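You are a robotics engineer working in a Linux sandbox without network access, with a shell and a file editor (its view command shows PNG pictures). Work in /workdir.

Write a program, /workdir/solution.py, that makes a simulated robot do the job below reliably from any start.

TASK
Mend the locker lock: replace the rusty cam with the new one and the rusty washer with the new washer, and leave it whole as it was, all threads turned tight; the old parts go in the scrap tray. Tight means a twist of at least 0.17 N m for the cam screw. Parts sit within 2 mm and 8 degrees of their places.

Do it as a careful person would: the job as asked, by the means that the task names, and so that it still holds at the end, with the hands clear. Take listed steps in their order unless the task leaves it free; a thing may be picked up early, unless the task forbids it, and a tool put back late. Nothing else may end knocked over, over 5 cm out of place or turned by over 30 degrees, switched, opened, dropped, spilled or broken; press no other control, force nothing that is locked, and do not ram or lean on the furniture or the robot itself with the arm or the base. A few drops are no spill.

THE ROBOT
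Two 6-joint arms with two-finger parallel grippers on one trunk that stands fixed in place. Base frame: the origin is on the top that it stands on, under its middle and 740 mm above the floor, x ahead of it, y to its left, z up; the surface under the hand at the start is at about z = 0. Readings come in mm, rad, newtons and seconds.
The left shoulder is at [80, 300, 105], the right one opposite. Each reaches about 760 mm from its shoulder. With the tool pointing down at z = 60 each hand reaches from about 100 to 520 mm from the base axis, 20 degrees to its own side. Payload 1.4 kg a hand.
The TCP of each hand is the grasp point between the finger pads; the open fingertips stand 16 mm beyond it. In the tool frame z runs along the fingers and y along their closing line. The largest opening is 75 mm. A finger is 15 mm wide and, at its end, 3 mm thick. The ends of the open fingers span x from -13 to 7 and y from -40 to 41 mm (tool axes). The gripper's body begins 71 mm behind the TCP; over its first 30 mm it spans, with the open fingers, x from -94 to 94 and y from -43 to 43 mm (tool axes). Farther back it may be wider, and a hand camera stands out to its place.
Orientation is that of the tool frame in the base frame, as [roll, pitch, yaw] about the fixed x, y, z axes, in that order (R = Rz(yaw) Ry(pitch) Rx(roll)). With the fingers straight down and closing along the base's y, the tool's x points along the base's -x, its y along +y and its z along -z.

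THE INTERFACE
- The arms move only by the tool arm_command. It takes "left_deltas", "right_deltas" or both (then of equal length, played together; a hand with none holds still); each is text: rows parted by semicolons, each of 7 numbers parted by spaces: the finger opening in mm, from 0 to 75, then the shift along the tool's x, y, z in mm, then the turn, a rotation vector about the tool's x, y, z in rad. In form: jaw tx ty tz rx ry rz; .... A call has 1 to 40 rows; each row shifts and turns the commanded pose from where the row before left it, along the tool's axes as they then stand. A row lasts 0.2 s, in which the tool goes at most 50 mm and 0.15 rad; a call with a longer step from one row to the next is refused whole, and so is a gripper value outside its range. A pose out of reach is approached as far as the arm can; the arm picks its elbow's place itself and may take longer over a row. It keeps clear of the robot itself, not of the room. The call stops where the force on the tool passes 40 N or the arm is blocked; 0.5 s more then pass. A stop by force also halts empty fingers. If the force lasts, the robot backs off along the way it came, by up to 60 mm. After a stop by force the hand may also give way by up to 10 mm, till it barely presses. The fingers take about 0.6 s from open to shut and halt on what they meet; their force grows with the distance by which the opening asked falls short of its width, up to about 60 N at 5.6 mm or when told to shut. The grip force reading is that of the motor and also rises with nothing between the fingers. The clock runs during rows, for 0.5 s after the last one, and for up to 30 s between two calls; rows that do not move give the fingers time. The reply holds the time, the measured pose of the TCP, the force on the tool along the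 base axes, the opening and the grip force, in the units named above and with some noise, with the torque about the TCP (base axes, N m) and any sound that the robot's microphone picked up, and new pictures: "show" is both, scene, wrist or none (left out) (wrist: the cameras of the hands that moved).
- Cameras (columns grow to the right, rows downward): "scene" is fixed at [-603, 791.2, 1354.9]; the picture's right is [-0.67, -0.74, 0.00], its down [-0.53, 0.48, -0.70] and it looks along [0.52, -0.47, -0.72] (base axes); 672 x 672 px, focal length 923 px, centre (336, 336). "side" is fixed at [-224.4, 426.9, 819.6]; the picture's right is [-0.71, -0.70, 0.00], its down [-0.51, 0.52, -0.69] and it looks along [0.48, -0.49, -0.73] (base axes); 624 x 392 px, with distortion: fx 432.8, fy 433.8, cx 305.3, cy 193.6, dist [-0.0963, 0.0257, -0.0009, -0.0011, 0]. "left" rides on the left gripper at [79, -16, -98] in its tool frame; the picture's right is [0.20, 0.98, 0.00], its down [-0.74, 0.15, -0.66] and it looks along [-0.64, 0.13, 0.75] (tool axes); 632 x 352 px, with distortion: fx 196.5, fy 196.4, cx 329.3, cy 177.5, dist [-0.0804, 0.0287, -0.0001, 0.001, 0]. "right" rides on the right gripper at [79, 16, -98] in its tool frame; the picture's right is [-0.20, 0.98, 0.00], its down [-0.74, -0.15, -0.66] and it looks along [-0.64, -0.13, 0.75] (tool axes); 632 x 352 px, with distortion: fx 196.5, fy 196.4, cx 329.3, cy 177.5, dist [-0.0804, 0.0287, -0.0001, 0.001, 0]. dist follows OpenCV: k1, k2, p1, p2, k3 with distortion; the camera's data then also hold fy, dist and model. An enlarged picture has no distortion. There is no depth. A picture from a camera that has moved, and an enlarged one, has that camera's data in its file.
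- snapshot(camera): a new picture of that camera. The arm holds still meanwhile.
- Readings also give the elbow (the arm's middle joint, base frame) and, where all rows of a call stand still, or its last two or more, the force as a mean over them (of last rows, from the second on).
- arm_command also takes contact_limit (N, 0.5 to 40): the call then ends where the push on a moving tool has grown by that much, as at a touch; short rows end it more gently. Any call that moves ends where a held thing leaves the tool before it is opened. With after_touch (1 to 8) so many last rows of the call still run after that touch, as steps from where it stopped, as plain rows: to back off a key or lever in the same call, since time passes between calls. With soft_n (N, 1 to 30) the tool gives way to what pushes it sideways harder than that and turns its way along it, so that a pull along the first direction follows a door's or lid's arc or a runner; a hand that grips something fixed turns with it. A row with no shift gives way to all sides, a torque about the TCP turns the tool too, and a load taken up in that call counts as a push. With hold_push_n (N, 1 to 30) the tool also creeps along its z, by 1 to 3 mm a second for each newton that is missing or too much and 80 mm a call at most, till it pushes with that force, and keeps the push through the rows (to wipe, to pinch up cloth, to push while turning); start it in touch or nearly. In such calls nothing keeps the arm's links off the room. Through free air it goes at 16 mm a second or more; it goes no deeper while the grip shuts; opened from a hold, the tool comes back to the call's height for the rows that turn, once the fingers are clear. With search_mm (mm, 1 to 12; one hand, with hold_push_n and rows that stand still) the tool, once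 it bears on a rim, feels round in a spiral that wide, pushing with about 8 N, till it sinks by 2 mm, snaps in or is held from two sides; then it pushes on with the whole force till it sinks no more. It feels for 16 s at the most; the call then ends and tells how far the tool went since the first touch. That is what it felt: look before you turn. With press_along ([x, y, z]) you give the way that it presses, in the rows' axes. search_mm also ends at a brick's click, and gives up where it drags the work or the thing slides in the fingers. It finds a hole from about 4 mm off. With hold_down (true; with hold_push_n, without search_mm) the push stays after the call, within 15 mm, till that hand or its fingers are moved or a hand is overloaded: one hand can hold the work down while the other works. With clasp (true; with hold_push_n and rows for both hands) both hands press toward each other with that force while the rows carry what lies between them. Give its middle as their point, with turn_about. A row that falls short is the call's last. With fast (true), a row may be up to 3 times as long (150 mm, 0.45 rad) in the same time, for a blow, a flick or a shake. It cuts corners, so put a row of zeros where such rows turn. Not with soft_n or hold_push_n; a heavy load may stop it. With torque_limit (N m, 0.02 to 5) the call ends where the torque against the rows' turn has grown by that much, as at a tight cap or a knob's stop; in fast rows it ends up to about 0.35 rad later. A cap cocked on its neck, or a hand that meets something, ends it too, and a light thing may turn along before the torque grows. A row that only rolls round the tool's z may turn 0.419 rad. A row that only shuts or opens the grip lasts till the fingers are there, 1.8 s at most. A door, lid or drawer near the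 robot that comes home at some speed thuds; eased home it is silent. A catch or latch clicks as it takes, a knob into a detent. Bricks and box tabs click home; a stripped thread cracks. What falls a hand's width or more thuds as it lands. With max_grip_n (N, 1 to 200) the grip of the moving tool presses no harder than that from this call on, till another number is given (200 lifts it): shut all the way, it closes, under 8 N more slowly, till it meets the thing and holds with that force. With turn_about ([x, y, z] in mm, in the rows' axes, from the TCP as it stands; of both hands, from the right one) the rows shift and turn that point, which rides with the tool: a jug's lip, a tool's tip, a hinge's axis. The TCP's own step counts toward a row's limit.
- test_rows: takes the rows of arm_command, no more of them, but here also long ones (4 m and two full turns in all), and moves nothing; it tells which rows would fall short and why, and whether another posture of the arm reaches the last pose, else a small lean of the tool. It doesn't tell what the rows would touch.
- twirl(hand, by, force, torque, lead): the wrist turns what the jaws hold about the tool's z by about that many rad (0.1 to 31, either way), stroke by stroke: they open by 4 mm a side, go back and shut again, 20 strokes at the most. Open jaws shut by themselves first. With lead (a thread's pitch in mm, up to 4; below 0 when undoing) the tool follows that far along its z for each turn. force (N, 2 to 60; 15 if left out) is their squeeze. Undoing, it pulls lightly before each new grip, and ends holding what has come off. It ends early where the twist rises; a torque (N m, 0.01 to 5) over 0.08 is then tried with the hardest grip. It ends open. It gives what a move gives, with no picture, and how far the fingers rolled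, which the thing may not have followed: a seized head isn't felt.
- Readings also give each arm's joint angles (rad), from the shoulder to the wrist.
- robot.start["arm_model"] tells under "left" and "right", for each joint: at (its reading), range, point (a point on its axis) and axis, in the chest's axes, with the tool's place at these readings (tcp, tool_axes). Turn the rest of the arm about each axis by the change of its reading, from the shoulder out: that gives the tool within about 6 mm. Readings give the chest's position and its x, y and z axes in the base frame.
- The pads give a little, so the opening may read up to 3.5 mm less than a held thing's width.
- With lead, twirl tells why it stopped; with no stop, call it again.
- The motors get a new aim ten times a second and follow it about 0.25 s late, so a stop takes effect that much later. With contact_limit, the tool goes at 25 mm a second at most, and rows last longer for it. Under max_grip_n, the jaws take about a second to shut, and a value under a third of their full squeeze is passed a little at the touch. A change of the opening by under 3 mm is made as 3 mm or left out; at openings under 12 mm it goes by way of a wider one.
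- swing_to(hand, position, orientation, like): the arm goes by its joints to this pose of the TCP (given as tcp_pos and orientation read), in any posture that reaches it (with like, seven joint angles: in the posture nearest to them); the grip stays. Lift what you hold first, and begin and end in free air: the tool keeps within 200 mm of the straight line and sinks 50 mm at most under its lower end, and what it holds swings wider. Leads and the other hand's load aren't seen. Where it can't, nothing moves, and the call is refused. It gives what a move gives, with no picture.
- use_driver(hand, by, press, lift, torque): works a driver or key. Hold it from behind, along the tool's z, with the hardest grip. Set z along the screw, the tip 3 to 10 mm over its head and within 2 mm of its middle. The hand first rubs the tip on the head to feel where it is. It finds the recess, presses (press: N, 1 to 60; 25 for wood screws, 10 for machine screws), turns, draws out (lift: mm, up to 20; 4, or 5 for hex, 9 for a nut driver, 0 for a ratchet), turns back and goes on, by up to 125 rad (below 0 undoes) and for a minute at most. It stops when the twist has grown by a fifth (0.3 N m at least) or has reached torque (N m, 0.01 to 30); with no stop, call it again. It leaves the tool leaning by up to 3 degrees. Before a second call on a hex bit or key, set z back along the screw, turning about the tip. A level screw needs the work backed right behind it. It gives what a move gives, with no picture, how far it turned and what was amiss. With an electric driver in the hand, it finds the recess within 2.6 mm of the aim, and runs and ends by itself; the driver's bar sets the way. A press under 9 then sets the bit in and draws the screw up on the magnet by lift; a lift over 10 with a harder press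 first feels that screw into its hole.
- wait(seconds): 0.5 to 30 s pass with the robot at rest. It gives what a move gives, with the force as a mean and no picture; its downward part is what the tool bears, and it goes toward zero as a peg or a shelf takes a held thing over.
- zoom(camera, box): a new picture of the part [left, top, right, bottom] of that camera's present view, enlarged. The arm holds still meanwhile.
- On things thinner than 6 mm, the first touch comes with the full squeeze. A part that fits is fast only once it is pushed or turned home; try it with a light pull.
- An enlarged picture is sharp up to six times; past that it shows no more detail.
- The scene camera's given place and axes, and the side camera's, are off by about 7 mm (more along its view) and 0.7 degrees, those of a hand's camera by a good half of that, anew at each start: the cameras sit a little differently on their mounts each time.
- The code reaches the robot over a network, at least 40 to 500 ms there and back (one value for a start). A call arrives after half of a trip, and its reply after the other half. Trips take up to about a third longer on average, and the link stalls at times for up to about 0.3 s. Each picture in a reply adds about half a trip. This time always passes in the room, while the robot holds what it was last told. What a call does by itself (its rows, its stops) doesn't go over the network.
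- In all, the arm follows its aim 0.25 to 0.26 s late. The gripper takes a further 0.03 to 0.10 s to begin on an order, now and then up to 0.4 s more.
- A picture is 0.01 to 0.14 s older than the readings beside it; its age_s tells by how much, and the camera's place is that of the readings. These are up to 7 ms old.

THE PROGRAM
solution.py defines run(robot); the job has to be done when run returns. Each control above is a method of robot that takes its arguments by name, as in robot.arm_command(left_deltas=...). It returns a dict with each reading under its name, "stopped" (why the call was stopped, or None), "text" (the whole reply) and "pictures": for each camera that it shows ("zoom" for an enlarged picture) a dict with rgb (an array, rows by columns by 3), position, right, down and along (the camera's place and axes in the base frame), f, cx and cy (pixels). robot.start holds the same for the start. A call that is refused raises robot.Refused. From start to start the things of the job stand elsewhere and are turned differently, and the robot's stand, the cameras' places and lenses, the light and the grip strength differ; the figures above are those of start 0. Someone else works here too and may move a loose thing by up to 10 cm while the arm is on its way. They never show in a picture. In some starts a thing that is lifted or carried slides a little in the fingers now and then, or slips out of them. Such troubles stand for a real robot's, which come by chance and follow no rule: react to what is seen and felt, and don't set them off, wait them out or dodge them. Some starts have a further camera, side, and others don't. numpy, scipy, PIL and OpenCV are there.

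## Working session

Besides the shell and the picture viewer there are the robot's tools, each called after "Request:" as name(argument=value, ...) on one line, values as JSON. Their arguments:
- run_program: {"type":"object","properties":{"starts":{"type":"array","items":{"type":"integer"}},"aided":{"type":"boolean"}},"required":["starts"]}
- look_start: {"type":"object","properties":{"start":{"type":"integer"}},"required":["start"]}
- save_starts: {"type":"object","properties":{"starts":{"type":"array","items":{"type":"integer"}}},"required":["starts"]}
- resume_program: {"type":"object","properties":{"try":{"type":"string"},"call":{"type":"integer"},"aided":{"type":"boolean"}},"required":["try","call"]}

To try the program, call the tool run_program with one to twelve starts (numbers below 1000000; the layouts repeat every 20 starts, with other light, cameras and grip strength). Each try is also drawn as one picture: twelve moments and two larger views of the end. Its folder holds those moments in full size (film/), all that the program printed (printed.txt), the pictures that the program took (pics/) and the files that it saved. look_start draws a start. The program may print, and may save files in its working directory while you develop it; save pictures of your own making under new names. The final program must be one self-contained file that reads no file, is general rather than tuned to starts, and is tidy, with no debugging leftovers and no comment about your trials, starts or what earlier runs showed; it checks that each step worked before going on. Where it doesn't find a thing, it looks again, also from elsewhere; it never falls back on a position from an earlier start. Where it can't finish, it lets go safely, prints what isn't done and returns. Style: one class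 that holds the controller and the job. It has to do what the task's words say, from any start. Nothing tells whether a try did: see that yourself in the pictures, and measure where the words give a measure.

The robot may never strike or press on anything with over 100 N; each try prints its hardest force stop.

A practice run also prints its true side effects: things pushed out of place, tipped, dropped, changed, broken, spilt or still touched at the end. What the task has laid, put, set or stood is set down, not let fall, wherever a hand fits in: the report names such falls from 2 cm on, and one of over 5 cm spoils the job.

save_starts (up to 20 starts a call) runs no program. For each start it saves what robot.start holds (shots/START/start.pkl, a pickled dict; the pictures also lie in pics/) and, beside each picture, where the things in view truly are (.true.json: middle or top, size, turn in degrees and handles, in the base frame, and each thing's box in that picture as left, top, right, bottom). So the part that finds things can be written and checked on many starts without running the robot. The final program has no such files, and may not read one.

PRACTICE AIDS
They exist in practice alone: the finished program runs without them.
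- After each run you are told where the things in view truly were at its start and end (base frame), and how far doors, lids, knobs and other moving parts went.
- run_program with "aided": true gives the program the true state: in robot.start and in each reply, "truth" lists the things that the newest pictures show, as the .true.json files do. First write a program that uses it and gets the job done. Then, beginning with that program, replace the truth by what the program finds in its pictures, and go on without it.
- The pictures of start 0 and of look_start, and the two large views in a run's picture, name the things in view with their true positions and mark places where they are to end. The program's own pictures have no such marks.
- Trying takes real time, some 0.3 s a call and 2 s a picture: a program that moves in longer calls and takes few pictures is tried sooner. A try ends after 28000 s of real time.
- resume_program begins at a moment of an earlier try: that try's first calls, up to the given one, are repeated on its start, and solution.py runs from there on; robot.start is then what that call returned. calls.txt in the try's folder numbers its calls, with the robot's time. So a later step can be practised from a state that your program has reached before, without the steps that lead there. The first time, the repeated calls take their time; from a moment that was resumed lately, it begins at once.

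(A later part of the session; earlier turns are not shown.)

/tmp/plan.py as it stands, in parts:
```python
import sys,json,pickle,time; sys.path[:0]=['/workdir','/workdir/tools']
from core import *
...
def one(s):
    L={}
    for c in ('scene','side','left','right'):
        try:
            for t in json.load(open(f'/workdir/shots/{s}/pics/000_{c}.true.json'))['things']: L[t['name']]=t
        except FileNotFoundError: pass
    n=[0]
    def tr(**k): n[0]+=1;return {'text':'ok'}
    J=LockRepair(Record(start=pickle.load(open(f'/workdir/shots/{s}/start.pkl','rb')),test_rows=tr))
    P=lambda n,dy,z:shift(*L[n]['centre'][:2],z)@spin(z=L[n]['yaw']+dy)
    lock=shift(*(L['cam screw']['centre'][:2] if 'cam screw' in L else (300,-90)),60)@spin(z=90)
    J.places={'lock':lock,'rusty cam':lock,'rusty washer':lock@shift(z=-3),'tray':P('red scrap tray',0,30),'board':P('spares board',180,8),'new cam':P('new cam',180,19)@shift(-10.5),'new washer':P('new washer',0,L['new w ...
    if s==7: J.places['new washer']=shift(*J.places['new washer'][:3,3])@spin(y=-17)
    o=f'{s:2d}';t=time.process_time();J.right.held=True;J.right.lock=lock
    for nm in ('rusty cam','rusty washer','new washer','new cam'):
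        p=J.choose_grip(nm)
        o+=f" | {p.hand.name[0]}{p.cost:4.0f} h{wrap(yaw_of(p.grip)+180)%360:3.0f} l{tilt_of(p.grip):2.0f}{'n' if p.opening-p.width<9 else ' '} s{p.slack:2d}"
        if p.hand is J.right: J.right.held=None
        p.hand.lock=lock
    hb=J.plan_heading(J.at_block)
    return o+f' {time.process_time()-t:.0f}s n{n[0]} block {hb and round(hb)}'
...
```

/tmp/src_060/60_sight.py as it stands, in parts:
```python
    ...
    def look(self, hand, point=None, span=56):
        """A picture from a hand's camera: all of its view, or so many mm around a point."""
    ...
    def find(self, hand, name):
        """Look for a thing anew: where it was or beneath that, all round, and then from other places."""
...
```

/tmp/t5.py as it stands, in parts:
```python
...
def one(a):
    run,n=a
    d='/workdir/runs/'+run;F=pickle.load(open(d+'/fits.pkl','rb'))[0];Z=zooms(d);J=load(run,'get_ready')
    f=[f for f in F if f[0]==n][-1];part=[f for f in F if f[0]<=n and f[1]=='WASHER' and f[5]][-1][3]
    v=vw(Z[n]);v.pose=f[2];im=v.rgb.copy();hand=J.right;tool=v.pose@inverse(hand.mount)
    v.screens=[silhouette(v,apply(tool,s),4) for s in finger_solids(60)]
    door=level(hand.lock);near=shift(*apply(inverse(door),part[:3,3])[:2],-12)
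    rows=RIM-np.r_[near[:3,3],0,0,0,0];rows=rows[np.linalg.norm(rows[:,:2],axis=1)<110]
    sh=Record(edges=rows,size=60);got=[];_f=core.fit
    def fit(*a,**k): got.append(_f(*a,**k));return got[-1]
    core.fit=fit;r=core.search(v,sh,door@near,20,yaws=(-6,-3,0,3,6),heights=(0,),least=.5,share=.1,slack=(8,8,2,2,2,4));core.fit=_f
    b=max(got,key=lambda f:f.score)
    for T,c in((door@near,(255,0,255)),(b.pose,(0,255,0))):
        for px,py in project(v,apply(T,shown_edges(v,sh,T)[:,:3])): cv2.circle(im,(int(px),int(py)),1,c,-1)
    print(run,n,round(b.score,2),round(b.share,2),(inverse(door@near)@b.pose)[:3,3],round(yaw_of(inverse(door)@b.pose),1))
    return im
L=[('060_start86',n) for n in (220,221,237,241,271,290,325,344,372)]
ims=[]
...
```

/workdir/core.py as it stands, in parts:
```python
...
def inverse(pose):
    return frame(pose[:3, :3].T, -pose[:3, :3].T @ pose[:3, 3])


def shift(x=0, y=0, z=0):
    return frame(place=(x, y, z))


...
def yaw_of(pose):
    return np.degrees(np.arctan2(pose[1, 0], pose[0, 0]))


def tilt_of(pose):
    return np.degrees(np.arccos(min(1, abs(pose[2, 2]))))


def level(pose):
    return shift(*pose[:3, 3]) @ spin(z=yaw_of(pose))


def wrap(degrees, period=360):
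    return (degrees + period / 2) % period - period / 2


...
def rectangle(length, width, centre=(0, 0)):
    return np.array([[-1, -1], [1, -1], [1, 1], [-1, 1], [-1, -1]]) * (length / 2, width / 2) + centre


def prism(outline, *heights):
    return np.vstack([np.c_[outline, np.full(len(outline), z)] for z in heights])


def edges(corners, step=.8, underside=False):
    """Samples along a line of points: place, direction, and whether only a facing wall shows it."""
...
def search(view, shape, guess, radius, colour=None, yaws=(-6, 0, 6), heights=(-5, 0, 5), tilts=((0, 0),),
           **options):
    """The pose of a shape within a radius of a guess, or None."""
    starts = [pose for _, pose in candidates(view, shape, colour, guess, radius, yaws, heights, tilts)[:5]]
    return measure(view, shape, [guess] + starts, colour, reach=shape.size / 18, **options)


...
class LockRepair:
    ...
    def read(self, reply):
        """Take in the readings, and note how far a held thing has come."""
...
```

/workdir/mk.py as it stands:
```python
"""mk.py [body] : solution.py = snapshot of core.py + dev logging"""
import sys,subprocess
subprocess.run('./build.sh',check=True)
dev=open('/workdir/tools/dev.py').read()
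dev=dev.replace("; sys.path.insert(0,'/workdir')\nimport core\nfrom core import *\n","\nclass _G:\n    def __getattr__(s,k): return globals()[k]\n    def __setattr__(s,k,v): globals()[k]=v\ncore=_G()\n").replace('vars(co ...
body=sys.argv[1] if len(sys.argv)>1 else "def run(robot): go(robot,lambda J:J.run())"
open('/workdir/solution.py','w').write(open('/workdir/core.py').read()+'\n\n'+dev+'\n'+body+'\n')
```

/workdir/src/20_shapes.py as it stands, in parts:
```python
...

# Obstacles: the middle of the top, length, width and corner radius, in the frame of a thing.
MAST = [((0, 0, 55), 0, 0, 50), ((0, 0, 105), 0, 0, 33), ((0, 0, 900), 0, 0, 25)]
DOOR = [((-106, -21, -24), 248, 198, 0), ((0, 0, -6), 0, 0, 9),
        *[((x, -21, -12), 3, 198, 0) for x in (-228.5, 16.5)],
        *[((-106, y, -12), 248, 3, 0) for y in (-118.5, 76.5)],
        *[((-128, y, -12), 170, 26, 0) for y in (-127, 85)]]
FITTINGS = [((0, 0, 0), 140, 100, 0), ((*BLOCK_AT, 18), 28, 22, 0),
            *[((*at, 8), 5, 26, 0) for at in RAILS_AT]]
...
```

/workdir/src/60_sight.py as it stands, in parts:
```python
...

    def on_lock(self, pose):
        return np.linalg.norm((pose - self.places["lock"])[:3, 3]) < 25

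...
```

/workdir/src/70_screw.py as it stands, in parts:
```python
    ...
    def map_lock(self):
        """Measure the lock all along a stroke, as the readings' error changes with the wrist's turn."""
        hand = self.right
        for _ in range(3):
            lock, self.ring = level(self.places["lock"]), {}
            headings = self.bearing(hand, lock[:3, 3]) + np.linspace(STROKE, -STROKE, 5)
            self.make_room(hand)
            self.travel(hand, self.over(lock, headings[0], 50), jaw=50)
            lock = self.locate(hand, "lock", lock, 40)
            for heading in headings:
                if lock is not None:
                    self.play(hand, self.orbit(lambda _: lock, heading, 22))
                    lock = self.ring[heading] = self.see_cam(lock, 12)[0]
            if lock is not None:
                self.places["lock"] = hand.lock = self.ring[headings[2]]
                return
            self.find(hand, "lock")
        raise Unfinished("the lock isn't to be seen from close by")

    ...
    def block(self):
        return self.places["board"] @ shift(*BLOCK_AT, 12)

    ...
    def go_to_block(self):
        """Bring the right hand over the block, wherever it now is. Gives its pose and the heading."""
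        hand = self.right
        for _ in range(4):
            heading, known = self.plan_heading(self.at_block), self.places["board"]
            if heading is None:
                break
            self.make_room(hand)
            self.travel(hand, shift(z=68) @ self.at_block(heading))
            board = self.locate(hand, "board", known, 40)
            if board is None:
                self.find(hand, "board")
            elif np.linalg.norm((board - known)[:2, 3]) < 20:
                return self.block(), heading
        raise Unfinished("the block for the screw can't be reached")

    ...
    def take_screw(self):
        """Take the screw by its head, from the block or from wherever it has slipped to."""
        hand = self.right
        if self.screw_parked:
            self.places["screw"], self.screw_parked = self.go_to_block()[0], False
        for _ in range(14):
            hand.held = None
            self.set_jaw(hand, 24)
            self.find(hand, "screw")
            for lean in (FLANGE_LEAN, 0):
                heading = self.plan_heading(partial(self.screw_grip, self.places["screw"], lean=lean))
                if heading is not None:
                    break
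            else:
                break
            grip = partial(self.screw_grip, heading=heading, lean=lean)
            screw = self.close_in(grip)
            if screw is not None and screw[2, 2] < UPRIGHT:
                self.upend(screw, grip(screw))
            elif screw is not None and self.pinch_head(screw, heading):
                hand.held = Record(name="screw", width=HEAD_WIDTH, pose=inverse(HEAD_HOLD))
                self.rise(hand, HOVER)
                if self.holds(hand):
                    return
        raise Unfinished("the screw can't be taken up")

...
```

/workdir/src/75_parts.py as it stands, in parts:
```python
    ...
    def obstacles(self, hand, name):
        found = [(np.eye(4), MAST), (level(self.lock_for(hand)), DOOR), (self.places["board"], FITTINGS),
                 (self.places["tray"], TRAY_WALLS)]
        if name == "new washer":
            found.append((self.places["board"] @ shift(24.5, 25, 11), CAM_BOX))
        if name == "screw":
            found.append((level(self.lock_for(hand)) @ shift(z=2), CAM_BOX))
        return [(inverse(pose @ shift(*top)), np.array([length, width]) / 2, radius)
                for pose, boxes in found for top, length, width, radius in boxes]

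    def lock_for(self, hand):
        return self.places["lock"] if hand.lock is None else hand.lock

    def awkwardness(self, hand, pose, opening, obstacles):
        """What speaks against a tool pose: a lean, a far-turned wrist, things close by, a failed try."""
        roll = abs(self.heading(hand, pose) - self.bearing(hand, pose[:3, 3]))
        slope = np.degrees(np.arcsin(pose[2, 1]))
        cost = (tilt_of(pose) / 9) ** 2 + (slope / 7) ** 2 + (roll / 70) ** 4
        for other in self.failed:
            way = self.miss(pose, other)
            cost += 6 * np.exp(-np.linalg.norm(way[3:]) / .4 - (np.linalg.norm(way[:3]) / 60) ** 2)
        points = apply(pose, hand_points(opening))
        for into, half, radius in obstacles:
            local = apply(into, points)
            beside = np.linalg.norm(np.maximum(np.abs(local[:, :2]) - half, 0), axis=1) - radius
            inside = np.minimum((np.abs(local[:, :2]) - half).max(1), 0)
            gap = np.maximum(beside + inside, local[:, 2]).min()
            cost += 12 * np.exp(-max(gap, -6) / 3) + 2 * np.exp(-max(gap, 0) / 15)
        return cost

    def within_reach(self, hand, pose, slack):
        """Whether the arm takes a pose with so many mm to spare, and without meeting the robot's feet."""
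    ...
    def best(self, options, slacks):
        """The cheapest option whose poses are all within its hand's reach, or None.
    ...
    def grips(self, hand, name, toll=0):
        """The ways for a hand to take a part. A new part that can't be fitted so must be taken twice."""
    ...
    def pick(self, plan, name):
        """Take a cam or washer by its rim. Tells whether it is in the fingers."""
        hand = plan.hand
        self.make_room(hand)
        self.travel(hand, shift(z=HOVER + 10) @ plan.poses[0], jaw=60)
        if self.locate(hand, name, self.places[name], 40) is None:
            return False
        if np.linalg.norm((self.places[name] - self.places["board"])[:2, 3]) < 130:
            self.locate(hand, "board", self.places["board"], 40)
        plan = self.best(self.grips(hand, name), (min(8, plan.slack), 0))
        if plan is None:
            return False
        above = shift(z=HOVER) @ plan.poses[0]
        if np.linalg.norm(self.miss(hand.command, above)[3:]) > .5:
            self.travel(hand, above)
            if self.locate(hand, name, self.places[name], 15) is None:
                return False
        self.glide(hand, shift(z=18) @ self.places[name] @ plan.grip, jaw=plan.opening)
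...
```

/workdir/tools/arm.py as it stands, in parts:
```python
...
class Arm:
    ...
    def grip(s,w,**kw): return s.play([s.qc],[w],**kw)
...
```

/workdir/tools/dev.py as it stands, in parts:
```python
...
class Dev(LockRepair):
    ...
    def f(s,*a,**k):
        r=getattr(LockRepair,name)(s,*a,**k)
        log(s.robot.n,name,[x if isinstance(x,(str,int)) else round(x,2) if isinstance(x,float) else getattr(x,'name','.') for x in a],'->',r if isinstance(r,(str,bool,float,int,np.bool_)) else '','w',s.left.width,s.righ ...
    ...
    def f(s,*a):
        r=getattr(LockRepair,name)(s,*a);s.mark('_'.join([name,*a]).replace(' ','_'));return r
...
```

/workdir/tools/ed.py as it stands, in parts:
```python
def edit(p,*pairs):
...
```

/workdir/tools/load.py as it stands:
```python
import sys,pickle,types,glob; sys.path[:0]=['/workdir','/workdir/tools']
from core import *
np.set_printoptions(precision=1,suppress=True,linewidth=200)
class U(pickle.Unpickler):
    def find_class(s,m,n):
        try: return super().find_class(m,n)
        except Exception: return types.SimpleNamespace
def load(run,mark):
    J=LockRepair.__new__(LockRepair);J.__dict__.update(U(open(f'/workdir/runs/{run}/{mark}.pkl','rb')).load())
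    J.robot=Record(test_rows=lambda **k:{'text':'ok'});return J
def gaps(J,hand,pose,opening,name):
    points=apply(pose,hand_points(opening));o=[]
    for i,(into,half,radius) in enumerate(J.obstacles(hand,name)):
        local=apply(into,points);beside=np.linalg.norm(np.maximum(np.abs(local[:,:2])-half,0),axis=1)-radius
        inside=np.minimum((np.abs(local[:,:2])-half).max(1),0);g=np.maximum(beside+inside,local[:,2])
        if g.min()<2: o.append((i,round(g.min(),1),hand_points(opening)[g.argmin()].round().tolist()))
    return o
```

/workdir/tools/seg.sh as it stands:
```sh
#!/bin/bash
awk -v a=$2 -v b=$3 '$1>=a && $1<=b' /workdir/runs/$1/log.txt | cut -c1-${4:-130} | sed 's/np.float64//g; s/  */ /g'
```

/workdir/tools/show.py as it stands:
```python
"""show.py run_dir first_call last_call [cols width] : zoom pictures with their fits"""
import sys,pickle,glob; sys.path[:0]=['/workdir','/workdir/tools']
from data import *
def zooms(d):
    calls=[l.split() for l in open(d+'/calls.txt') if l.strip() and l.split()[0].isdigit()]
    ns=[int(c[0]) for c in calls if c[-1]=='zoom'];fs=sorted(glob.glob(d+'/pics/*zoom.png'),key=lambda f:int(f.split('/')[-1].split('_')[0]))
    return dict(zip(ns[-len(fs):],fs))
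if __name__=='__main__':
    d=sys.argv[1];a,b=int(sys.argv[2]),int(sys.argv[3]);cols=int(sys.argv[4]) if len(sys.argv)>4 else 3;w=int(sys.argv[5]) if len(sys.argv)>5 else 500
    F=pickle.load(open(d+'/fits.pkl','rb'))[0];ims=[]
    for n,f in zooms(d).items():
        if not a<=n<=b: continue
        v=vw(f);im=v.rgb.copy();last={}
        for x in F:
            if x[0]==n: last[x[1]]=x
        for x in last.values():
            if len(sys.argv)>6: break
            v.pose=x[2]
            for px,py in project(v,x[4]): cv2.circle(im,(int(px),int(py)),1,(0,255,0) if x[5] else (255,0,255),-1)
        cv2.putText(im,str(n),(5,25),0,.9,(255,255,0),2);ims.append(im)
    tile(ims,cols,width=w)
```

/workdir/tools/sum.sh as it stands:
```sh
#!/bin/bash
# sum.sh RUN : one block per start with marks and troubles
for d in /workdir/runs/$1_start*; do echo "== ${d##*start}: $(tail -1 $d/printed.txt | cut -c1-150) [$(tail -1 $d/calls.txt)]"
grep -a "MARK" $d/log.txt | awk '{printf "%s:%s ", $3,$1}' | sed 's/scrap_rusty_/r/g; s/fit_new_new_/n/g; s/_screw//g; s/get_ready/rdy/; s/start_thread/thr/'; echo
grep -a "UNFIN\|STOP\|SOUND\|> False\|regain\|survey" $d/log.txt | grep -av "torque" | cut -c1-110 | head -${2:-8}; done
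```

```bash
cd /workdir && python3 - <<'EOF'
s=open('/tmp/t5.py').read()
i=s.index("RIM=");j=s.index("def one")
s=s[:i]+"RIM=np.vstack([edges(prism(rectangle(250,200,(-101,-22)),-20),3),edges(prism(rectangle(247,197,(-101,-22))[::-1],-28),3,True)])\n"+s[j:]
s=s.replace("[:2],-12)","[:2],-20)").replace("(220,221,237,241,271,290,325,344,372)","(221,237,241,272,291,326,345,373,288)").replace("f=[f for f in F if f[0]==n][-1]","f=[f for f in F if f[0]==n][-1]")
open('/tmp/t5.py','w').write(s)
EOF
python3 /tmp/t5.py
```

```text
060_start86 221 0.88 0.57 [10.05 -7.48  0.04] 0.1
060_start86 237 0.95 0.68 [ 9.12 -7.18 -0.17] 0.1
060_start86 241 0.99 0.29 [12.44  2.88  0.02] -0.1
060_start86 272 0.89 0.64 [ 8.53 -7.11  0.23] 0.2
060_start86 291 0.99 0.29 [13.75  1.4   0.01] -0.1
060_start86 326 0.98 0.38 [16.33  0.58  0.  ] 0.4
060_start86 345 0.98 0.39 [16.53  0.99 -0.03] 0.4
060_start86 373 0.99 0.52 [11.26 -6.84  0.32] 0.5
060_start86 288 0.95 0.7 [ 8.57 -5.83  0.01] 0.4
```

View /workdir/pics/a.png

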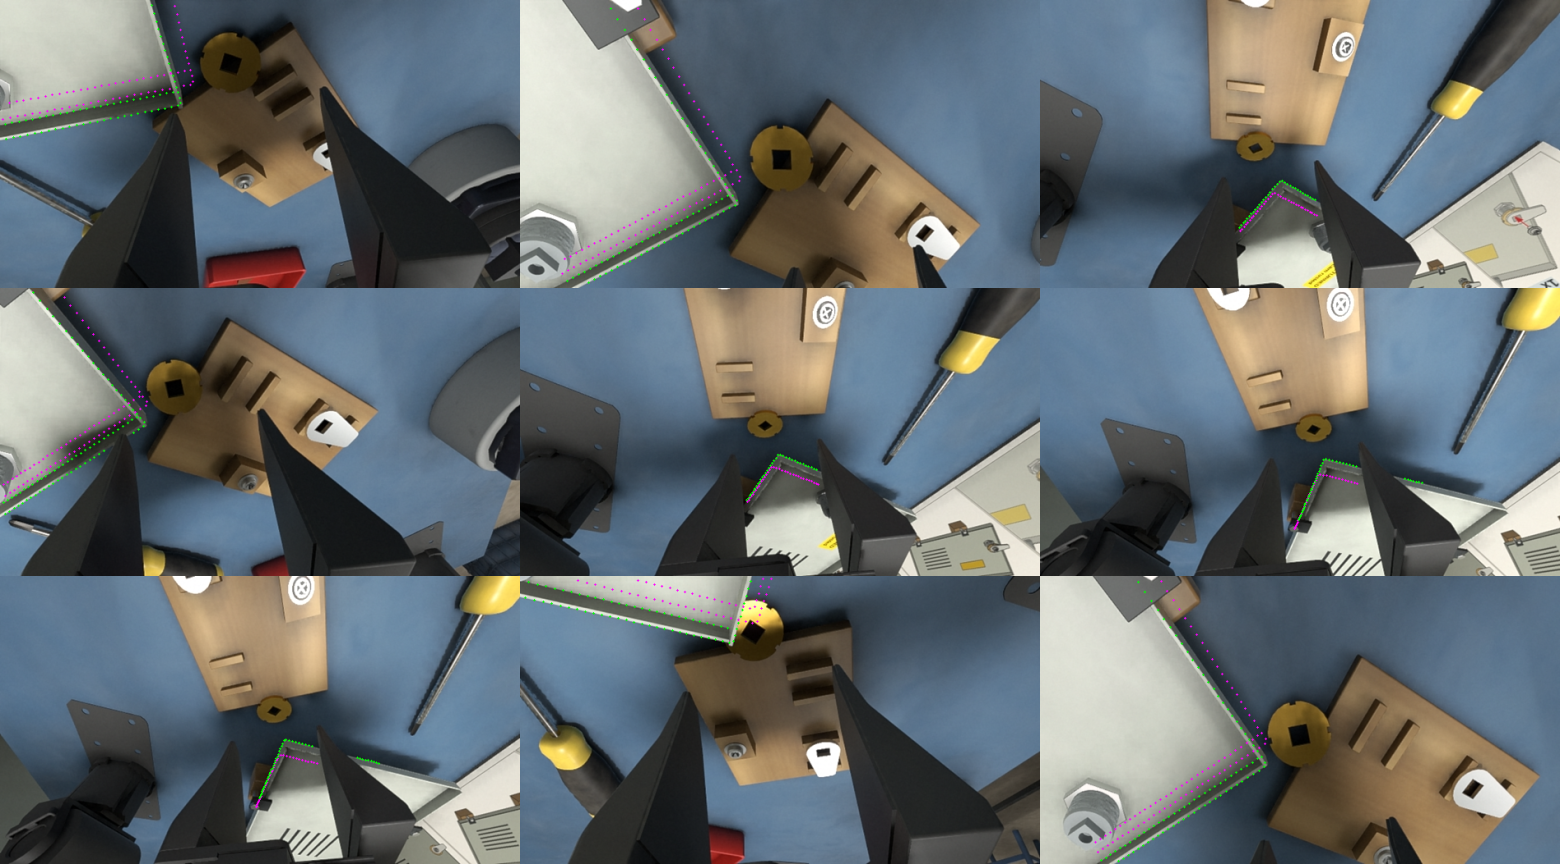

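```bash
cd /workdir && cat > /tmp/e6.py <<'EOF'
import sys; sys.path.insert(0,'/workdir/tools')
from ed import edit
edit('src/20_shapes.py',
 (('DOOR = [','FITTINGS'),'''DOOR = [((-101, -22, -26), 250, 200, 0), ((0, 0, -6), 0, 0, 9),
        *[((x, -22, -18), 3, 200, 0) for x in (-224.5, 22.5)],
        *[((-101, y, -18), 250, 3, 0) for y in (-120.5, 76.5)],
        *[((-128, y, -12), 170, 26, 0) for y in (-127, 85)]]
'''),
 ("\n# Obstacles:","""DOOR_RIM = np.vstack([edges(prism(rectangle(250, 200, (-101, -22)), -20), 3),
                      edges(prism(rectangle(247, 197, (-101, -22))[::-1], -28), 3, underside=True)])

# Obstacles:"""))
edit('src/60_sight.py',
 ("    def on_lock(",'''    def see_door(self, hand, pose):
        """Measure the door's rim where it runs close to a pose; the lock tells that only roughly."""
        door = self.places["door"] = level(self.lock_for(hand))
        near = shift(*(inverse(door) @ pose)[:2, 3], -20)
        rim = DOOR_RIM - np.r_[near[:3, 3], np.zeros(4)]
        distances = np.linalg.norm(rim[:, :2], axis=1)
        if distances.min() < 80 and not self.on_lock(pose):
            seen = search(self.look(hand), Record(edges=rim[distances < 110], size=60), door @ near, 20,
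                          yaws=(-4, 0, 4), heights=(0,), least=.7, share=.15, slack=(8, 8, 2, 2, 2, 4))
            if seen is not None:
                self.places["door"] = level(seen) @ inverse(near)

    def on_lock('''))
edit('src/70_screw.py',
 ('''                self.places["lock"] = hand.lock = self.ring[headings[2]]
''','''                self.places["lock"] = hand.lock = self.ring[headings[2]]
                self.places["door"] = level(hand.lock)
'''),
 ('''                return self.block(), heading
''','''                self.see_door(hand, self.block())
                return self.block(), heading
'''),
 ('''            self.find(hand, "screw")
''','''            self.find(hand, "screw")
            self.see_door(hand, self.places["screw"])
'''))
edit('src/75_parts.py',
 ("(level(self.lock_for(hand)), DOOR)",'(self.places["door"], DOOR)'),
 ('''        plan = self.best(self.grips(hand, name), (min(8''','''        self.see_door(hand, self.places[name])
        plan = self.best(self.grips(hand, name), (min(8'''))
EOF
python3 /tmp/e6.py && ./build.sh && sed -i "s/J.places={'lock':lock,/J.places={'lock':lock,'door':lock,/" /tmp/plan.py && cat > /tmp/t8.py <<'EOF'
import sys; sys.path[:0]=['/workdir','/workdir/tools']
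from load import *
J=load('060_start86','scrap_rusty_washer');F=pickle.load(open('/workdir/runs/060_start86/fits.pkl','rb'))[0];J.failed=[]
for n,off in ((220,(10,-7.5)),(240,(12.4,2.9)),(372,(11.3,-6.8))):
    J.places['new washer']=[f for f in F if f[0]==n and f[5]][-1][3];J.places['board']=[f for f in F if f[0]==n+1 and f[5]][-1][3]
    J.places['door']=level(J.right.lock)@shift(*off);h=J.right
    o=sorted([x for x in J.grips(h,'new washer')],key=lambda x:x.cost);print(n,tilt_of(J.places['new washer']))
    for p in o[:6]: print(' ',round(p.cost),f"h{wrap(yaw_of(p.grip)+180)%360:.0f} l{np.degrees(np.arcsin(-p.grip[2,0])):.0f} tilt{tilt_of(p.poses[0]):.0f}",p.opening,J.within_reach(h,p.poses[0],4),[(a,float(b)) for a,b,c in gaps(J,h,p.poses[0],p.opening,'new washer')])
EOF
python3 /tmp/t8.py
```

```text
220 23.558460351279535
  55 h60 l-10 tilt14 46 True [(3, -0.2), (8, -0.1), (11, 1.1)]
  55 h270 l20 tilt15 46 True [(8, 1.8)]
  59 h45 l-10 tilt14 46 True [(3, 0.1), (6, 1.5), (8, 0.1), (11, 1.0)]
  61 h270 l25 tilt16 46 True []
  69 h255 l20 tilt9 46 True [(3, 0.4), (6, -0.3)]
  71 h285 l20 tilt20 46 True [(3, 0.0), (8, -1.3)]
240 23.16317216855248
  73 h270 l20 tilt14 46 True [(3, 1.2), (8, -0.2), (10, 0.8)]
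  75 h270 l25 tilt15 46 True [(8, 0.5)]
  83 h270 l15 tilt14 46 True [(3, -0.9), (6, -0.1), (8, -0.9), (10, 0.7)]
  84 h255 l25 tilt9 46 True [(3, 0.4), (6, -0.9)]
  87 h270 l10 tilt16 46 True [(3, -2.7), (6, -0.0), (8, -0.9)]
  87 h45 l-10 tilt13 46 True [(3, -2.7), (6, -1.0), (8, -0.3), (11, 1.6)]
372 19.60443422100615
  54 h240 l20 tilt6 46 True [(6, 0.5), (11, 1.2)]
  62 h240 l25 tilt9 46 True [(6, 2.0), (11, 1.8)]
  63 h240 l15 tilt7 46 True [(6, -0.7), (8, 1.4), (11, 0.4)]
  69 h255 l20 tilt11 39 True [(3, 0.0), (8, -0.2), (11, 0.6)]
  70 h255 l25 tilt13 46 True [(8, 0.8), (11, 1.0)]
  72 h225 l20 tilt1 46 True [(3, -2.2), (6, -0.6)]
```

```bash
cd /workdir && sed -i 's/cost += 6 \* np.exp(-np.linalg.norm(way\[3:\])/cost += 9 * np.exp(-np.linalg.norm(way[3:])/' src/75_parts.py && python3 mk.py && tail -2 solution.py
```

```text
def run(robot): go(robot,lambda J:J.run())
```

Request:
run_program(starts=[101,102,106,107,111,113,118,119])

```text
start 101: the program ran to its end; ended at 916 s after 442 calls; force stops 0; side effects: none; picture: runs/062_start101/film.png
truly, at the start (base frame, mm): new washer middle [225.0, -40.0, 2.0], turned 34.0 degrees; new cam middle [197.0, 133.0, 18.0], turned -108.0 degrees; cam screw middle [300.0, -90.0, 57.0], turned -90.0 degrees; rusty cam middle [300.0, -79.0, 58.0], turned -90.0 degrees; rusty washer middle [300.0, -90.0, 55.0], turned -90.0 degrees; scrap tray top [379.0, 275.0, 4.0], turned -86.0 degrees; red scrap tray middle [379.0, 275.0, 15.0], turned -86.0 degrees; cross screwdriver middle [390.0, 47.0, 15.0], turned -97.0 degrees; spares board middle [210.0, 92.0, 10.0], turned -108.0 degrees; leaflet middle [609.0, -64.0, 133.0], turned -84.0 degrees
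truly, at the end (base frame, mm): new washer middle [304.0, -65.0, 2.0], turned 41.0 degrees; new cam middle [197.0, 133.0, 18.0], turned -108.0 degrees; cam screw middle [242.0, 81.0, 18.0], turned 15.0 degrees; rusty cam middle [378.0, 296.0, 6.0], turned 4.0 degrees; rusty washer middle [386.0, 254.0, 6.0], turned -3.0 degrees; scrap tray top [379.0, 275.0, 4.0], turned -86.0 degrees; red scrap tray middle [379.0, 275.0, 15.0], turned -86.0 degrees; spares board middle [210.0, 92.0, 10.0], turned -108.0 degrees; cross screwdriver middle [390.0, 47.0, 15.0], turned -97.0 degrees; leaflet middle [609.0, -64.0, 133.0], turned -84.0 degrees
Stopped, as the new washer can't be picked up. Not done: fit the new washer; fit the new cam; put the screw back and tighten it; check the lock.

start 102: the program ran to its end; ended at 990 s after 455 calls; force stops 0; side effects: none; picture: runs/062_start102/film.png
truly, at the start (base frame, mm): new washer middle [187.0, 15.0, 2.0], turned 136.0 degrees; new cam middle [258.0, -76.0, 18.0], turned -104.0 degrees; cam screw middle [300.0, -190.0, 57.0], turned -90.0 degrees; rusty cam middle [300.0, -179.0, 58.0], turned -90.0 degrees; rusty washer middle [300.0, -190.0, 55.0], turned -90.0 degrees; scrap tray top [248.0, 168.0, 4.0], turned -59.0 degrees; leaflet middle [579.0, -312.0, 133.0], turned -76.0 degrees; red scrap tray middle [248.0, 168.0, 15.0], turned -59.0 degrees; cross screwdriver middle [385.0, -96.0, 15.0], turned -86.0 degrees; spares board middle [274.0, -116.0, 10.0], turned -104.0 degrees
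truly, at the end (base frame, mm): new washer middle [300.0, -190.0, 55.0], turned 91.0 degrees; new cam middle [301.0, -179.0, 58.0], turned -92.0 degrees; cam screw middle [300.0, -190.0, 57.0], turned -19.0 degrees; rusty cam middle [250.0, 146.0, 6.0], turned -71.0 degrees; rusty washer middle [227.0, 179.0, 6.0], turned -103.0 degrees; scrap tray top [248.0, 166.0, 4.0], turned -60.0 degrees; leaflet middle [579.0, -312.0, 133.0], turned -76.0 degrees; red scrap tray middle [248.0, 166.0, 15.0], turned -60.0 degrees; spares board middle [274.0, -117.0, 10.0], turned -104.0 degrees; cross screwdriver middle [385.0, -96.0, 15.0], turned -86.0 degrees
Done: the lock is mended and the old parts are in the tray.

start 106: the program ran to its end; ended at 1196 s after 834 calls; force stops 0; side effects: none; picture: runs/062_start106/film.png
truly, at the start (base frame, mm): new washer middle [198.0, -160.0, 8.0], turned -116.0 degrees; new cam middle [133.0, -71.0, 18.0], turned -60.0 degrees; cam screw middle [300.0, -190.0, 57.0], turned -90.0 degrees; rusty cam middle [300.0, -179.0, 58.0], turned -90.0 degrees; rusty washer middle [300.0, -190.0, 55.0], turned -90.0 degrees; scrap tray top [216.0, 159.0, 4.0], turned -103.0 degrees; leaflet middle [567.0, -186.0, 133.0], turned -89.0 degrees; red scrap tray middle [216.0, 159.0, 15.0], turned -103.0 degrees; cross screwdriver middle [320.0, -43.0, 15.0], turned -69.0 degrees; spares board middle [172.0, -89.0, 10.0], turned -60.0 degrees
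truly, at the end (base frame, mm): new washer middle [300.0, -190.0, 55.0], turned -88.0 degrees; new cam middle [301.0, -179.0, 58.0], turned -93.0 degrees; cam screw middle [300.0, -190.0, 57.0], turned 38.0 degrees; rusty cam middle [215.0, 160.0, 6.0], turned -111.0 degrees; rusty washer middle [211.0, 136.0, 8.0], turned -22.0 degrees; scrap tray top [216.0, 159.0, 4.0], turned -103.0 degrees; leaflet middle [567.0, -186.0, 133.0], turned -89.0 degrees; red scrap tray middle [216.0, 159.0, 15.0], turned -103.0 degrees; spares board middle [166.0, -90.0, 10.0], turned -59.0 degrees; cross screwdriver middle [320.0, -43.0, 15.0], turned -69.0 degrees
Done: the lock is mended and the old parts are in the tray.

start 107: the program ran to its end; ended at 992 s after 589 calls; force stops 0; side effects: none; picture: runs/062_start107/film.png
truly, at the start (base frame, mm): new washer middle [89.0, -18.0, 6.0], turned 128.0 degrees; new cam middle [141.0, 71.0, 18.0], turned -99.0 degrees; cam screw middle [300.0, -90.0, 57.0], turned -90.0 degrees; rusty cam middle [300.0, -79.0, 58.0], turned -90.0 degrees; rusty washer middle [300.0, -90.0, 55.0], turned -90.0 degrees; scrap tray top [304.0, 294.0, 4.0], turned -64.0 degrees; red scrap tray middle [304.0, 294.0, 15.0], turned -64.0 degrees; leaflet middle [575.0, -173.0, 133.0], turned -84.0 degrees; cross screwdriver middle [349.0, 16.0, 15.0], turned -98.0 degrees; spares board middle [160.0, 33.0, 10.0], turned -99.0 degrees
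truly, at the end (base frame, mm): new washer middle [300.0, -90.0, 55.0], turned 0.0 degrees; new cam middle [301.0, -80.0, 58.0], turned -93.0 degrees; cam screw middle [300.0, -90.0, 57.0], turned 70.0 degrees; rusty cam middle [293.0, 317.0, 6.0], turned -1.0 degrees; rusty washer middle [316.0, 280.0, 6.0], turned -10.0 degrees; scrap tray top [304.0, 294.0, 4.0], turned -64.0 degrees; red scrap tray middle [304.0, 294.0, 15.0], turned -64.0 degrees; leaflet middle [575.0, -173.0, 133.0], turned -84.0 degrees; cross screwdriver middle [349.0, 16.0, 15.0], turned -98.0 degrees; spares board middle [160.0, 37.0, 10.0], turned -98.0 degrees
Done: the lock is mended and the old parts are in the tray.

start 111: the program ran to its end; ended at 852 s after 449 calls; force stops 0; side effects: none; picture: runs/062_start111/film.png
truly, at the start (base frame, mm): new washer middle [183.0, 39.0, 10.0], turned 95.0 degrees; new cam middle [132.0, 19.0, 18.0], turned -72.0 degrees; cam screw middle [300.0, -90.0, 57.0], turned -90.0 degrees; rusty cam middle [300.0, -79.0, 58.0], turned -90.0 degrees; rusty washer middle [300.0, -90.0, 55.0], turned -90.0 degrees; scrap tray top [361.0, 274.0, 4.0], turned -126.0 degrees; red scrap tray middle [361.0, 274.0, 15.0], turned -126.0 degrees; leaflet middle [595.0, -110.0, 133.0], turned -95.0 degrees; cross screwdriver middle [318.0, 43.0, 15.0], turned -90.0 degrees; spares board middle [167.0, -6.0, 10.0], turned -72.0 degrees
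truly, at the end (base frame, mm): new washer middle [300.0, -90.0, 55.0], turned 88.0 degrees; new cam middle [300.0, -80.0, 58.0], turned -91.0 degrees; cam screw middle [300.0, -90.0, 57.0], turned 60.0 degrees; rusty cam middle [375.0, 293.0, 6.0], turned 1.0 degrees; rusty washer middle [355.0, 261.0, 6.0], turned -21.0 degrees; scrap tray top [361.0, 276.0, 4.0], turned -126.0 degrees; red scrap tray middle [361.0, 276.0, 15.0], turned -126.0 degrees; cross screwdriver middle [318.0, 43.0, 15.0], turned -90.0 degrees; leaflet middle [595.0, -110.0, 133.0], turned -95.0 degrees
Done: the lock is mended and the old parts are in the tray.

start 113: the program ran to its end; ended at 918 s after 527 calls; force stops 0; side effects: none; picture: runs/062_start113/film.png
truly, at the start (base frame, mm): new washer middle [170.0, -255.0, 2.0], turned 65.0 degrees; new cam middle [184.0, -113.0, 18.0], turned -127.0 degrees; cam screw middle [300.0, -190.0, 57.0], turned -90.0 degrees; rusty cam middle [300.0, -179.0, 58.0], turned -90.0 degrees; rusty washer middle [300.0, -190.0, 55.0], turned -90.0 degrees; scrap tray top [174.0, 87.0, 4.0], turned -71.0 degrees; leaflet middle [569.0, -174.0, 133.0], turned -89.0 degrees; spares board middle [183.0, -156.0, 10.0], turned -127.0 degrees; cross screwdriver middle [323.0, -44.0, 15.0], turned -86.0 degrees; red scrap tray middle [174.0, 87.0, 15.0], turned -71.0 degrees
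truly, at the end (base frame, mm): new washer middle [300.0, -190.0, 55.0], turned -1.0 degrees; new cam middle [300.0, -180.0, 58.0], turned -90.0 degrees; cam screw middle [300.0, -190.0, 57.0], turned 72.0 degrees; rusty cam middle [175.0, 73.0, 6.0], turned -105.0 degrees; rusty washer middle [161.0, 100.0, 7.0], turned 22.0 degrees; scrap tray top [172.0, 87.0, 4.0], turned -71.0 degrees; leaflet middle [569.0, -174.0, 133.0], turned -89.0 degrees; spares board middle [182.0, -158.0, 10.0], turned -127.0 degrees; red scrap tray middle [172.0, 87.0, 15.0], turned -71.0 degrees; cross screwdriver middle [323.0, -44.0, 15.0], turned -86.0 degrees
Done: the lock is mended and the old parts are in the tray.

start 118: the program ran to its end; ended at 860 s after 458 calls; force stops 0; side effects: none; picture: runs/062_start118/film.png
truly, at the start (base frame, mm): new washer middle [174.0, -43.0, 10.0], turned 72.0 degrees; new cam middle [195.0, 55.0, 18.0], turned -121.0 degrees; cam screw middle [300.0, -140.0, 57.0], turned -90.0 degrees; rusty cam middle [300.0, -129.0, 58.0], turned -90.0 degrees; rusty washer middle [300.0, -140.0, 55.0], turned -90.0 degrees; scrap tray top [355.0, 243.0, 4.0], turned -67.0 degrees; red scrap tray middle [355.0, 243.0, 15.0], turned -67.0 degrees; leaflet middle [587.0, -223.0, 133.0], turned -93.0 degrees; cross screwdriver middle [415.0, -31.0, 15.0], turned -86.0 degrees; spares board middle [199.0, 12.0, 10.0], turned -121.0 degrees
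truly, at the end (base frame, mm): new washer middle [300.0, -140.0, 55.0], turned 89.0 degrees; new cam middle [300.0, -129.0, 58.0], turned -91.0 degrees; cam screw middle [300.0, -140.0, 57.0], turned 58.0 degrees; rusty cam middle [345.0, 262.0, 6.0], turned -7.0 degrees; rusty washer middle [368.0, 224.0, 6.0], turned -15.0 degrees; scrap tray top [355.0, 243.0, 4.0], turned -67.0 degrees; red scrap tray middle [355.0, 243.0, 15.0], turned -67.0 degrees; leaflet middle [587.0, -223.0, 133.0], turned -93.0 degrees; cross screwdriver middle [415.0, -31.0, 15.0], turned -86.0 degrees; spares board middle [198.0, 8.0, 10.0], turned -119.0 degrees
Done: the lock is mended and the old parts are in the tray.

start 119: the program ran to its end; ended at 752 s after 410 calls; force stops 0; side effects: none; picture: runs/062_start119/film.png
truly, at the start (base frame, mm): new washer middle [194.0, -96.0, 2.0], turned -67.0 degrees; new cam middle [183.0, 70.0, 18.0], turned -58.0 degrees; cam screw middle [300.0, -90.0, 57.0], turned -90.0 degrees; rusty cam middle [300.0, -79.0, 58.0], turned -90.0 degrees; rusty washer middle [300.0, -90.0, 55.0], turned -90.0 degrees; scrap tray top [273.0, 267.0, 4.0], turned -101.0 degrees; red scrap tray middle [273.0, 267.0, 15.0], turned -101.0 degrees; leaflet middle [594.0, -134.0, 133.0], turned -99.0 degrees; cross screwdriver middle [343.0, 36.0, 15.0], turned -94.0 degrees; spares board middle [223.0, 54.0, 10.0], turned -58.0 degrees
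truly, at the end (base frame, mm): new washer middle [312.0, -95.0, 47.0], turned -171.0 degrees; new cam middle [183.0, 70.0, 18.0], turned -58.0 degrees; cam screw middle [250.0, 70.0, 18.0], turned 10.0 degrees; rusty cam middle [271.0, 294.0, 6.0], turned -1.0 degrees; scrap tray top [273.0, 267.0, 4.0], turned -101.0 degrees; red scrap tray middle [273.0, 267.0, 15.0], turned -101.0 degrees; leaflet middle [594.0, -134.0, 133.0], turned -99.0 degrees; cross screwdriver middle [343.0, 36.0, 15.0], turned -94.0 degrees; spares board middle [222.0, 54.0, 10.0], turned -58.0 degrees
Stopped, as not found: new washer. Not done: fit the new washer; fit the new cam; put the screw back and tighten it; check the lock.
```

```bash
cd /workdir; tools/sum.sh 062 10; grep -a "press_home\|steer" runs/062_start*/log.txt | cut -c1-240 | sed 's/runs.062_start//; s/.log.txt//; s/np.float64//g; s/\[\] .*//' | head -60
```

```text
== 101: Stopped, as the new washer can't be picked up. Not done: fit the new washer; fit the new cam; put the screw back and tighten it; check the lock. [442 916.2 s arm_command]
rdy:30 unscrew:130 rcam:162 rwasher:197 park:371 
18 survey ['.', 'right'] ->  w 60.0 60.0 t 25.8
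199 pick ['.', 'new washer'] -> False w 59.8 9.0 t 433.2
221 pick ['.', 'new washer'] -> False w 39.2 9.0 t 473.0
225 pick ['.', 'new washer'] -> False w 60.3 9.0 t 485.2
263 survey ['.', 'left'] ->  w 60.3 9.0 t 553.1
282 pick ['.', 'new washer'] -> False w 45.1 9.0 t 590.0
289 pick ['.', 'new washer'] -> False w 60.2 9.0 t 607.8
327 survey ['.', 'left'] ->  w 60.2 9.0 t 676.2
344 pick ['.', 'new washer'] -> False w 46.2 9.0 t 710.2
373 pick ['.', 'new washer'] -> False w 46.1 60.0 t 771.9
== 102: Done: the lock is mended and the old parts are in the tray. [455 989.7 s arm_command]
rdy:27 unscrew:132 park:161 rcam:189 rwasher:212 nwasher:270 ncam:320 take:341 thr:369 
== 106: Done: the lock is mended and the old parts are in the tray. [834 1195.7 s arm_command]
rdy:42 unscrew:142 park:164 rcam:192 rwasher:219 nwasher:667 ncam:705 take:722 thr:743 
30 survey ['.', 'right'] ->  w 60.0 60.0 t 54.3
222 pick ['.', 'new washer'] -> False w 60.0 59.8 t 466.6
238 survey ['.', 'right'] ->  w 60.0 59.8 t 489.5
240 pick ['.', 'new washer'] -> False w 60.0 59.8 t 497.1
260 pick ['.', 'new washer'] -> False w 60.0 40.1 t 535.5
264 pick ['.', 'new washer'] -> False w 60.0 60.2 t 545.2
280 survey ['.', 'right'] ->  w 60.0 60.2 t 567.6
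302 seat ['left'] -> False w 30.8 60.2 t 612.6
313 regain ['left', 'new washer'] ->  w 59.7 60.2 t 632.2
618 seat ['left'] -> False w 30.8 60.2 t 742.1
== 107: Done: the lock is mended and the old parts are in the tray. [589 991.7 s arm_command]
rdy:40 unscrew:166 rcam:195 rwasher:231 nwasher:378 ncam:455 thr:477 
28 survey ['.', 'right'] ->  w 60.0 60.0 t 35.8
253 seat ['left'] -> False w 30.8 9.0 t 473.2
265 regain ['left', 'new washer'] ->  w 59.8 9.0 t 492.8
== 111: Done: the lock is mended and the old parts are in the tray. [449 851.8 s arm_command]
rdy:30 unscrew:134 rcam:162 rwasher:197 nwasher:250 ncam:326 thr:355 
18 survey ['.', 'right'] ->  w 60.0 60.0 t 24.1
== 113: Done: the lock is mended and the old parts are in the tray. [527 917.8 s arm_command]
rdy:31 unscrew:150 park:176 rcam:210 rwasher:243 nwasher:309 ncam:369 take:400 thr:419 
== 118: Done: the lock is mended and the old parts are in the tray. [458 859.9 s arm_command]
rdy:26 unscrew:141 rcam:177 rwasher:210 park:242 nwasher:283 ncam:329 take:344 thr:365 
== 119: Stopped, as not found: new washer. Not done: fit the new washer; fit the new cam; put the screw back and tighten it; check the lock. [410 751.9 s arm_command]
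rdy:29 unscrew:136 rcam:166 rwasher:204 park:408 
299 STOP stopped in row 6 (left hand): the held thing left the tool; the commanded pose is now the measured on
306 seat ['left'] -> False w 19.8 9.0 t 572.8
UNFINISHED not found: new washer ['fit_new', 'f', 'regain', 'f', 'find', 'f', 'survey']
102:262   steer right 2 8 -1.5,-1.0,2.6 -1.4,-0.7,2.8 -0.3,-0.3,2.8 0.1,-0.2,2.8 -0.9,0.0,2.7 -0.9,-0.2,2.8 -0.2,-0.0,2.8 -0.2,-0.0,2.8 z 2.0 []
102:267 press_home True [(-171.3), (-179.8), (-163.9), (-166.8)] 
102:312   steer right 7 8 -1.9,3.6,3.3 -1.0,1.2,3.2 -1.1,1.1,3.4 -1.0,0.8,3.4 -0.7,0.7,3.0 -0.7,0.4,3.2 -0.3,-0.1,0.7 z 0.6 []
102:317 press_home True [(-92.0), (-101.2), (-84.3), (-87.9)] 
106:659   steer right 4 2 -0.0,-0.4,2.8 0.1,-0.1,2.8 z 2.6 []
106:664 press_home True [(-132.2), (-141.1), (-124.3), (-128.1)] 
106:697   steer right 3 3 -0.4,-1.3,1.8 0.3,-0.1,1.7 0.2,0.3,1.8 z 1.8 []
106:702 press_home True [(-88.8), (-97.7), (-80.7), (-84.7)] 
107:348   steer left 15 14 1.3,1.2,4.0 1.1,0.6,3.7 -2.7,-0.5,2.8 -0.6,0.3,2.8 -0.6,0.3,2.8 -0.7,0.3,2.8 -0.7,0.3,2.8 -0.7,0.3,2.8 1.1,0.2,4.2 -2.4,-0.0,2.8 none none none none z 5.8 []
107:353 press_home False [(134.5), (124.5), (144.1), (139.0)] 
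107:370   steer left 6 6 -0.3,-0.3,2.8 none none none 0.5,0.3,2.8 z -3.5 []
107:375 press_home True [(133.8), (125.3), (141.8), (137.9)] 
107:447   steer left 15 11 -4.3,1.9,6.1 -0.7,1.1,3.8 -0.1,0.5,2.9 -0.0,0.5,2.8 -0.0,0.4,3.3 -0.1,0.4,3.3 -0.1,0.5,3.3 -0.2,0.5,3.3 0.1,0.5,2.9 0.2,0.2,2.7 -0.1,0.3,2.7 z 2.7 []
107:452 press_home True [(98.3), (89.4), (106.9), (102.6)] 
111:242   steer left 14 7 -1.0,-0.7,2.9 none 1.1,1.2,2.7 0.8,0.3,2.8 0.7,0.2,2.8 0.3,0.1,2.8 0.1,0.1,2.8 z 2.2 []
111:247 press_home True [(102.6), (93.5), (111.8), (106.5)] 
111:318   steer left 12 14 -0.8,1.1,6.2 0.0,0.6,6.1 -0.1,0.5,6.0 1.3,0.2,5.7 0.6,-0.2,5.4 -0.1,0.8,4.7 0.0,0.2,4.6 1.0,0.6,4.5 -0.3,-0.2,3.1 1.6,0.9,3.1 -1.9,-0.0,4.0 -2.0,-0.3,4.2 0.8,0.1,2.9 -0.3,-0.5,0.9 z 1.2 []
111:323 press_home True [(89.6), (80.5), (98.1), (93.5)] 
113:301   steer right 5 5 -1.3,0.9,3.0 -1.1,0.8,2.8 0.0,0.1,2.8 -0.4,0.1,2.8 -0.2,0.1,2.8 z 2.4 []
113:306 press_home True [(-163.5), (-172.6), (-155.5), (-159.5)] 
113:361   steer right 4 14 0.1,3.0,4.4 0.0,1.2,4.3 -0.8,0.1,3.0 -0.9,0.3,2.3 -1.0,0.2,2.4 -1.0,0.2,2.4 -1.0,0.2,2.5 -1.0,0.2,2.5 -1.0,0.2,2.4 -1.2,0.2,2.7 -0.9,0.2,2.4 -0.9,0.1,2.3 -0.9,0.1,2.3 -0.9,0.2,2.4 z 2.7 []
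113:366 press_home True [(-86.4), (-95.6), (-78.4), (-82.5)] 
118:275   steer right 5 4 -1.2,1.2,2.7 -1.0,0.8,2.8 -0.4,0.1,2.8 -0.3,0.2,2.8 z 1.9 []
118:280 press_home True [(-146.1), (-154.4), (-138.3), (-141.8)] 
118:321   steer right 4 4 -0.3,2.0,3.2 -0.5,0.6,3.0 0.3,-0.0,2.0 -0.1,0.1,2.6 z 2.6 []
118:326 press_home True [(-84.9), (-93.9), (-76.1), (-80.6)] 
119:249   steer left 18 8 none -1.2,-5.0,3.0 none none none none none z 3.0 []
119:254 press_home False [(76.6), (66.5), (86.1), (80.1)] 
119:274   steer left 25 6 none none none none none z 3.8 []
119:279 press_home False [(76.5), (65.8), (86.4), (80.5)] 
119:298   steer left 27 6 none none none none none z 2.8 []
119:305 press_home False [(74.6), (65.9), (84.4), (79.8)] 
```

```bash
cd /workdir && tools/seg.sh 062_start101 197 345 120 | grep -av "NO 0.[0-4]" | head -90; python3 tools/show.py runs/062_start101 197 226 3 520
```

```text
197 red (array([378.8, 276.2, 33.3]), 89)
197 find ['left', 'tray'] -> w 41.8 9.0 t 423.5
197 in_tray ['rusty washer'] -> True w 41.8 9.0 t 423.5
197 MARK scrap_rusty_washer 423.5
197 plan left cost 15.1 h285 l15 open 46 slack 15
199 pick ['.', 'new washer'] -> False w 59.8 9.0 t 433.2
204 fit WASHER OK 0.88 0.73 [303.14 -75.13 8.06] yaw 126.6 [-0.9 0.7]
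204 find ['left', 'new washer'] -> w 59.8 9.0 t 436.1
204 plan left cost 119.2 h225 l10 open 46 slack 4
206 fit WASHER OK 0.83 0.70 [306.87 -69.99 6.14] yaw 36.7 [-0.6 1.3]
207 fit ? OK 0.89 0.64 [310.23 -62.14 43.49] yaw 85.1 [-0.3 -0.2]
207 plan left cost 117.2 h210 l10 open 39 slack 4
209 fit WASHER OK 0.88 0.71 [305.51 -70.65 5.51] yaw 36.6 [-0.4 1.2]
221 trim False 12 [ -1.7 -3.4 -32.1] -> [ -1.61 -2.79 -32.32] [0.5 1.7 0.2]
221 pick ['.', 'new washer'] -> False w 39.2 9.0 t 473.0
223 fit WASHER OK 0.82 0.70 [304.38 -71.67 7.18] yaw 36.6 [-0.6 1.2]
223 find ['left', 'new washer'] -> w 39.4 9.0 t 474.8
223 plan left cost 114.9 h315 l10 open 46 slack 4
225 pick ['.', 'new washer'] -> False w 60.3 9.0 t 485.2
234 fit WASHER NO 0.51 0.69 [274.52 -62.33 12.45] yaw 126.6 [-1.9 3.7]
263 fit WASHER OK 0.90 0.72 [292.13 -61.11 5.27] yaw 36.8 [-0.2 0.5]
263 survey ['.', 'left'] -> w 60.3 9.0 t 553.1
263 find ['left', 'new washer'] -> w 60.3 9.0 t 553.1
263 plan left cost 117.1 h285 l10 open 46 slack 4
265 fit WASHER OK 0.72 0.71 [303.8 -67.02 7.51] yaw 36.7 [-0.3 0.7]
266 fit ? OK 0.96 0.41 [301.33 -60.61 43.42] yaw 85.3 [-0.7 0.5]
266 plan left cost 119.0 h225 l10 open 46 slack 4
268 fit WASHER OK 0.86 0.71 [303.96 -70.63 6.18] yaw 36.4 [-0.6 1.2]
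270 fit WASHER OK 0.86 0.71 [303.76 -70.82 5.83] yaw 36.4 [-0.5 1.2]
282 trim False 12 [ -1.7 -2.9 -31.7] -> [ -2.73 -2.45 -31.53] [0.6 1. 0.1]
282 pick ['.', 'new washer'] -> False w 45.1 9.0 t 590.0
284 fit WASHER OK 0.79 0.70 [305.21 -69.79 6.72] yaw 36.7 [-0.9 0.9]
284 find ['left', 'new washer'] -> w 45.1 9.0 t 591.8
284 plan left cost 134.2 h240 l15 open 46 slack 15
286 fit WASHER OK 0.83 0.71 [306.62 -69.61 7.21] yaw 37.0 [-0.8 1.3]
287 fit ? OK 0.75 0.60 [308.19 -60.6 43.09] yaw 83.9 [ 0.8 -0.2]
287 plan left cost 117.0 h345 l10 open 46 slack 0
289 pick ['.', 'new washer'] -> False w 60.2 9.0 t 607.8
298 fit WASHER NO 0.53 0.69 [276.09 -64.26 12.86] yaw 36.5 [-2. 4.1]
327 fit WASHER OK 0.89 0.71 [292.07 -60.92 4.59] yaw 36.7 [-0.1 0.6]
327 survey ['.', 'left'] -> w 60.2 9.0 t 676.2
327 find ['left', 'new washer'] -> w 60.2 9.0 t 676.2
327 plan left cost 127.7 h270 l15 open 46 slack 15
329 fit WASHER OK 0.85 0.72 [304.83 -68.1 6.67] yaw 36.6 [-1. 0.5]
330 fit ? OK 0.96 0.35 [305.94 -60.11 43.35] yaw 84.9 [-0.4 0.4]
330 plan left cost 130.5 h255 l15 open 46 slack 8
332 fit WASHER OK 0.91 0.68 [305.15 -68.6 6.03] yaw 36.7 [-1. 0.7]
344 trim False 12 [ 3. -1.7 -24.5] -> [ 1.91 -1.92 -23.64] [ 0.6 -0.5 0.5]
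344 pick ['.', 'new washer'] -> False w 46.2 9.0 t 710.2
```

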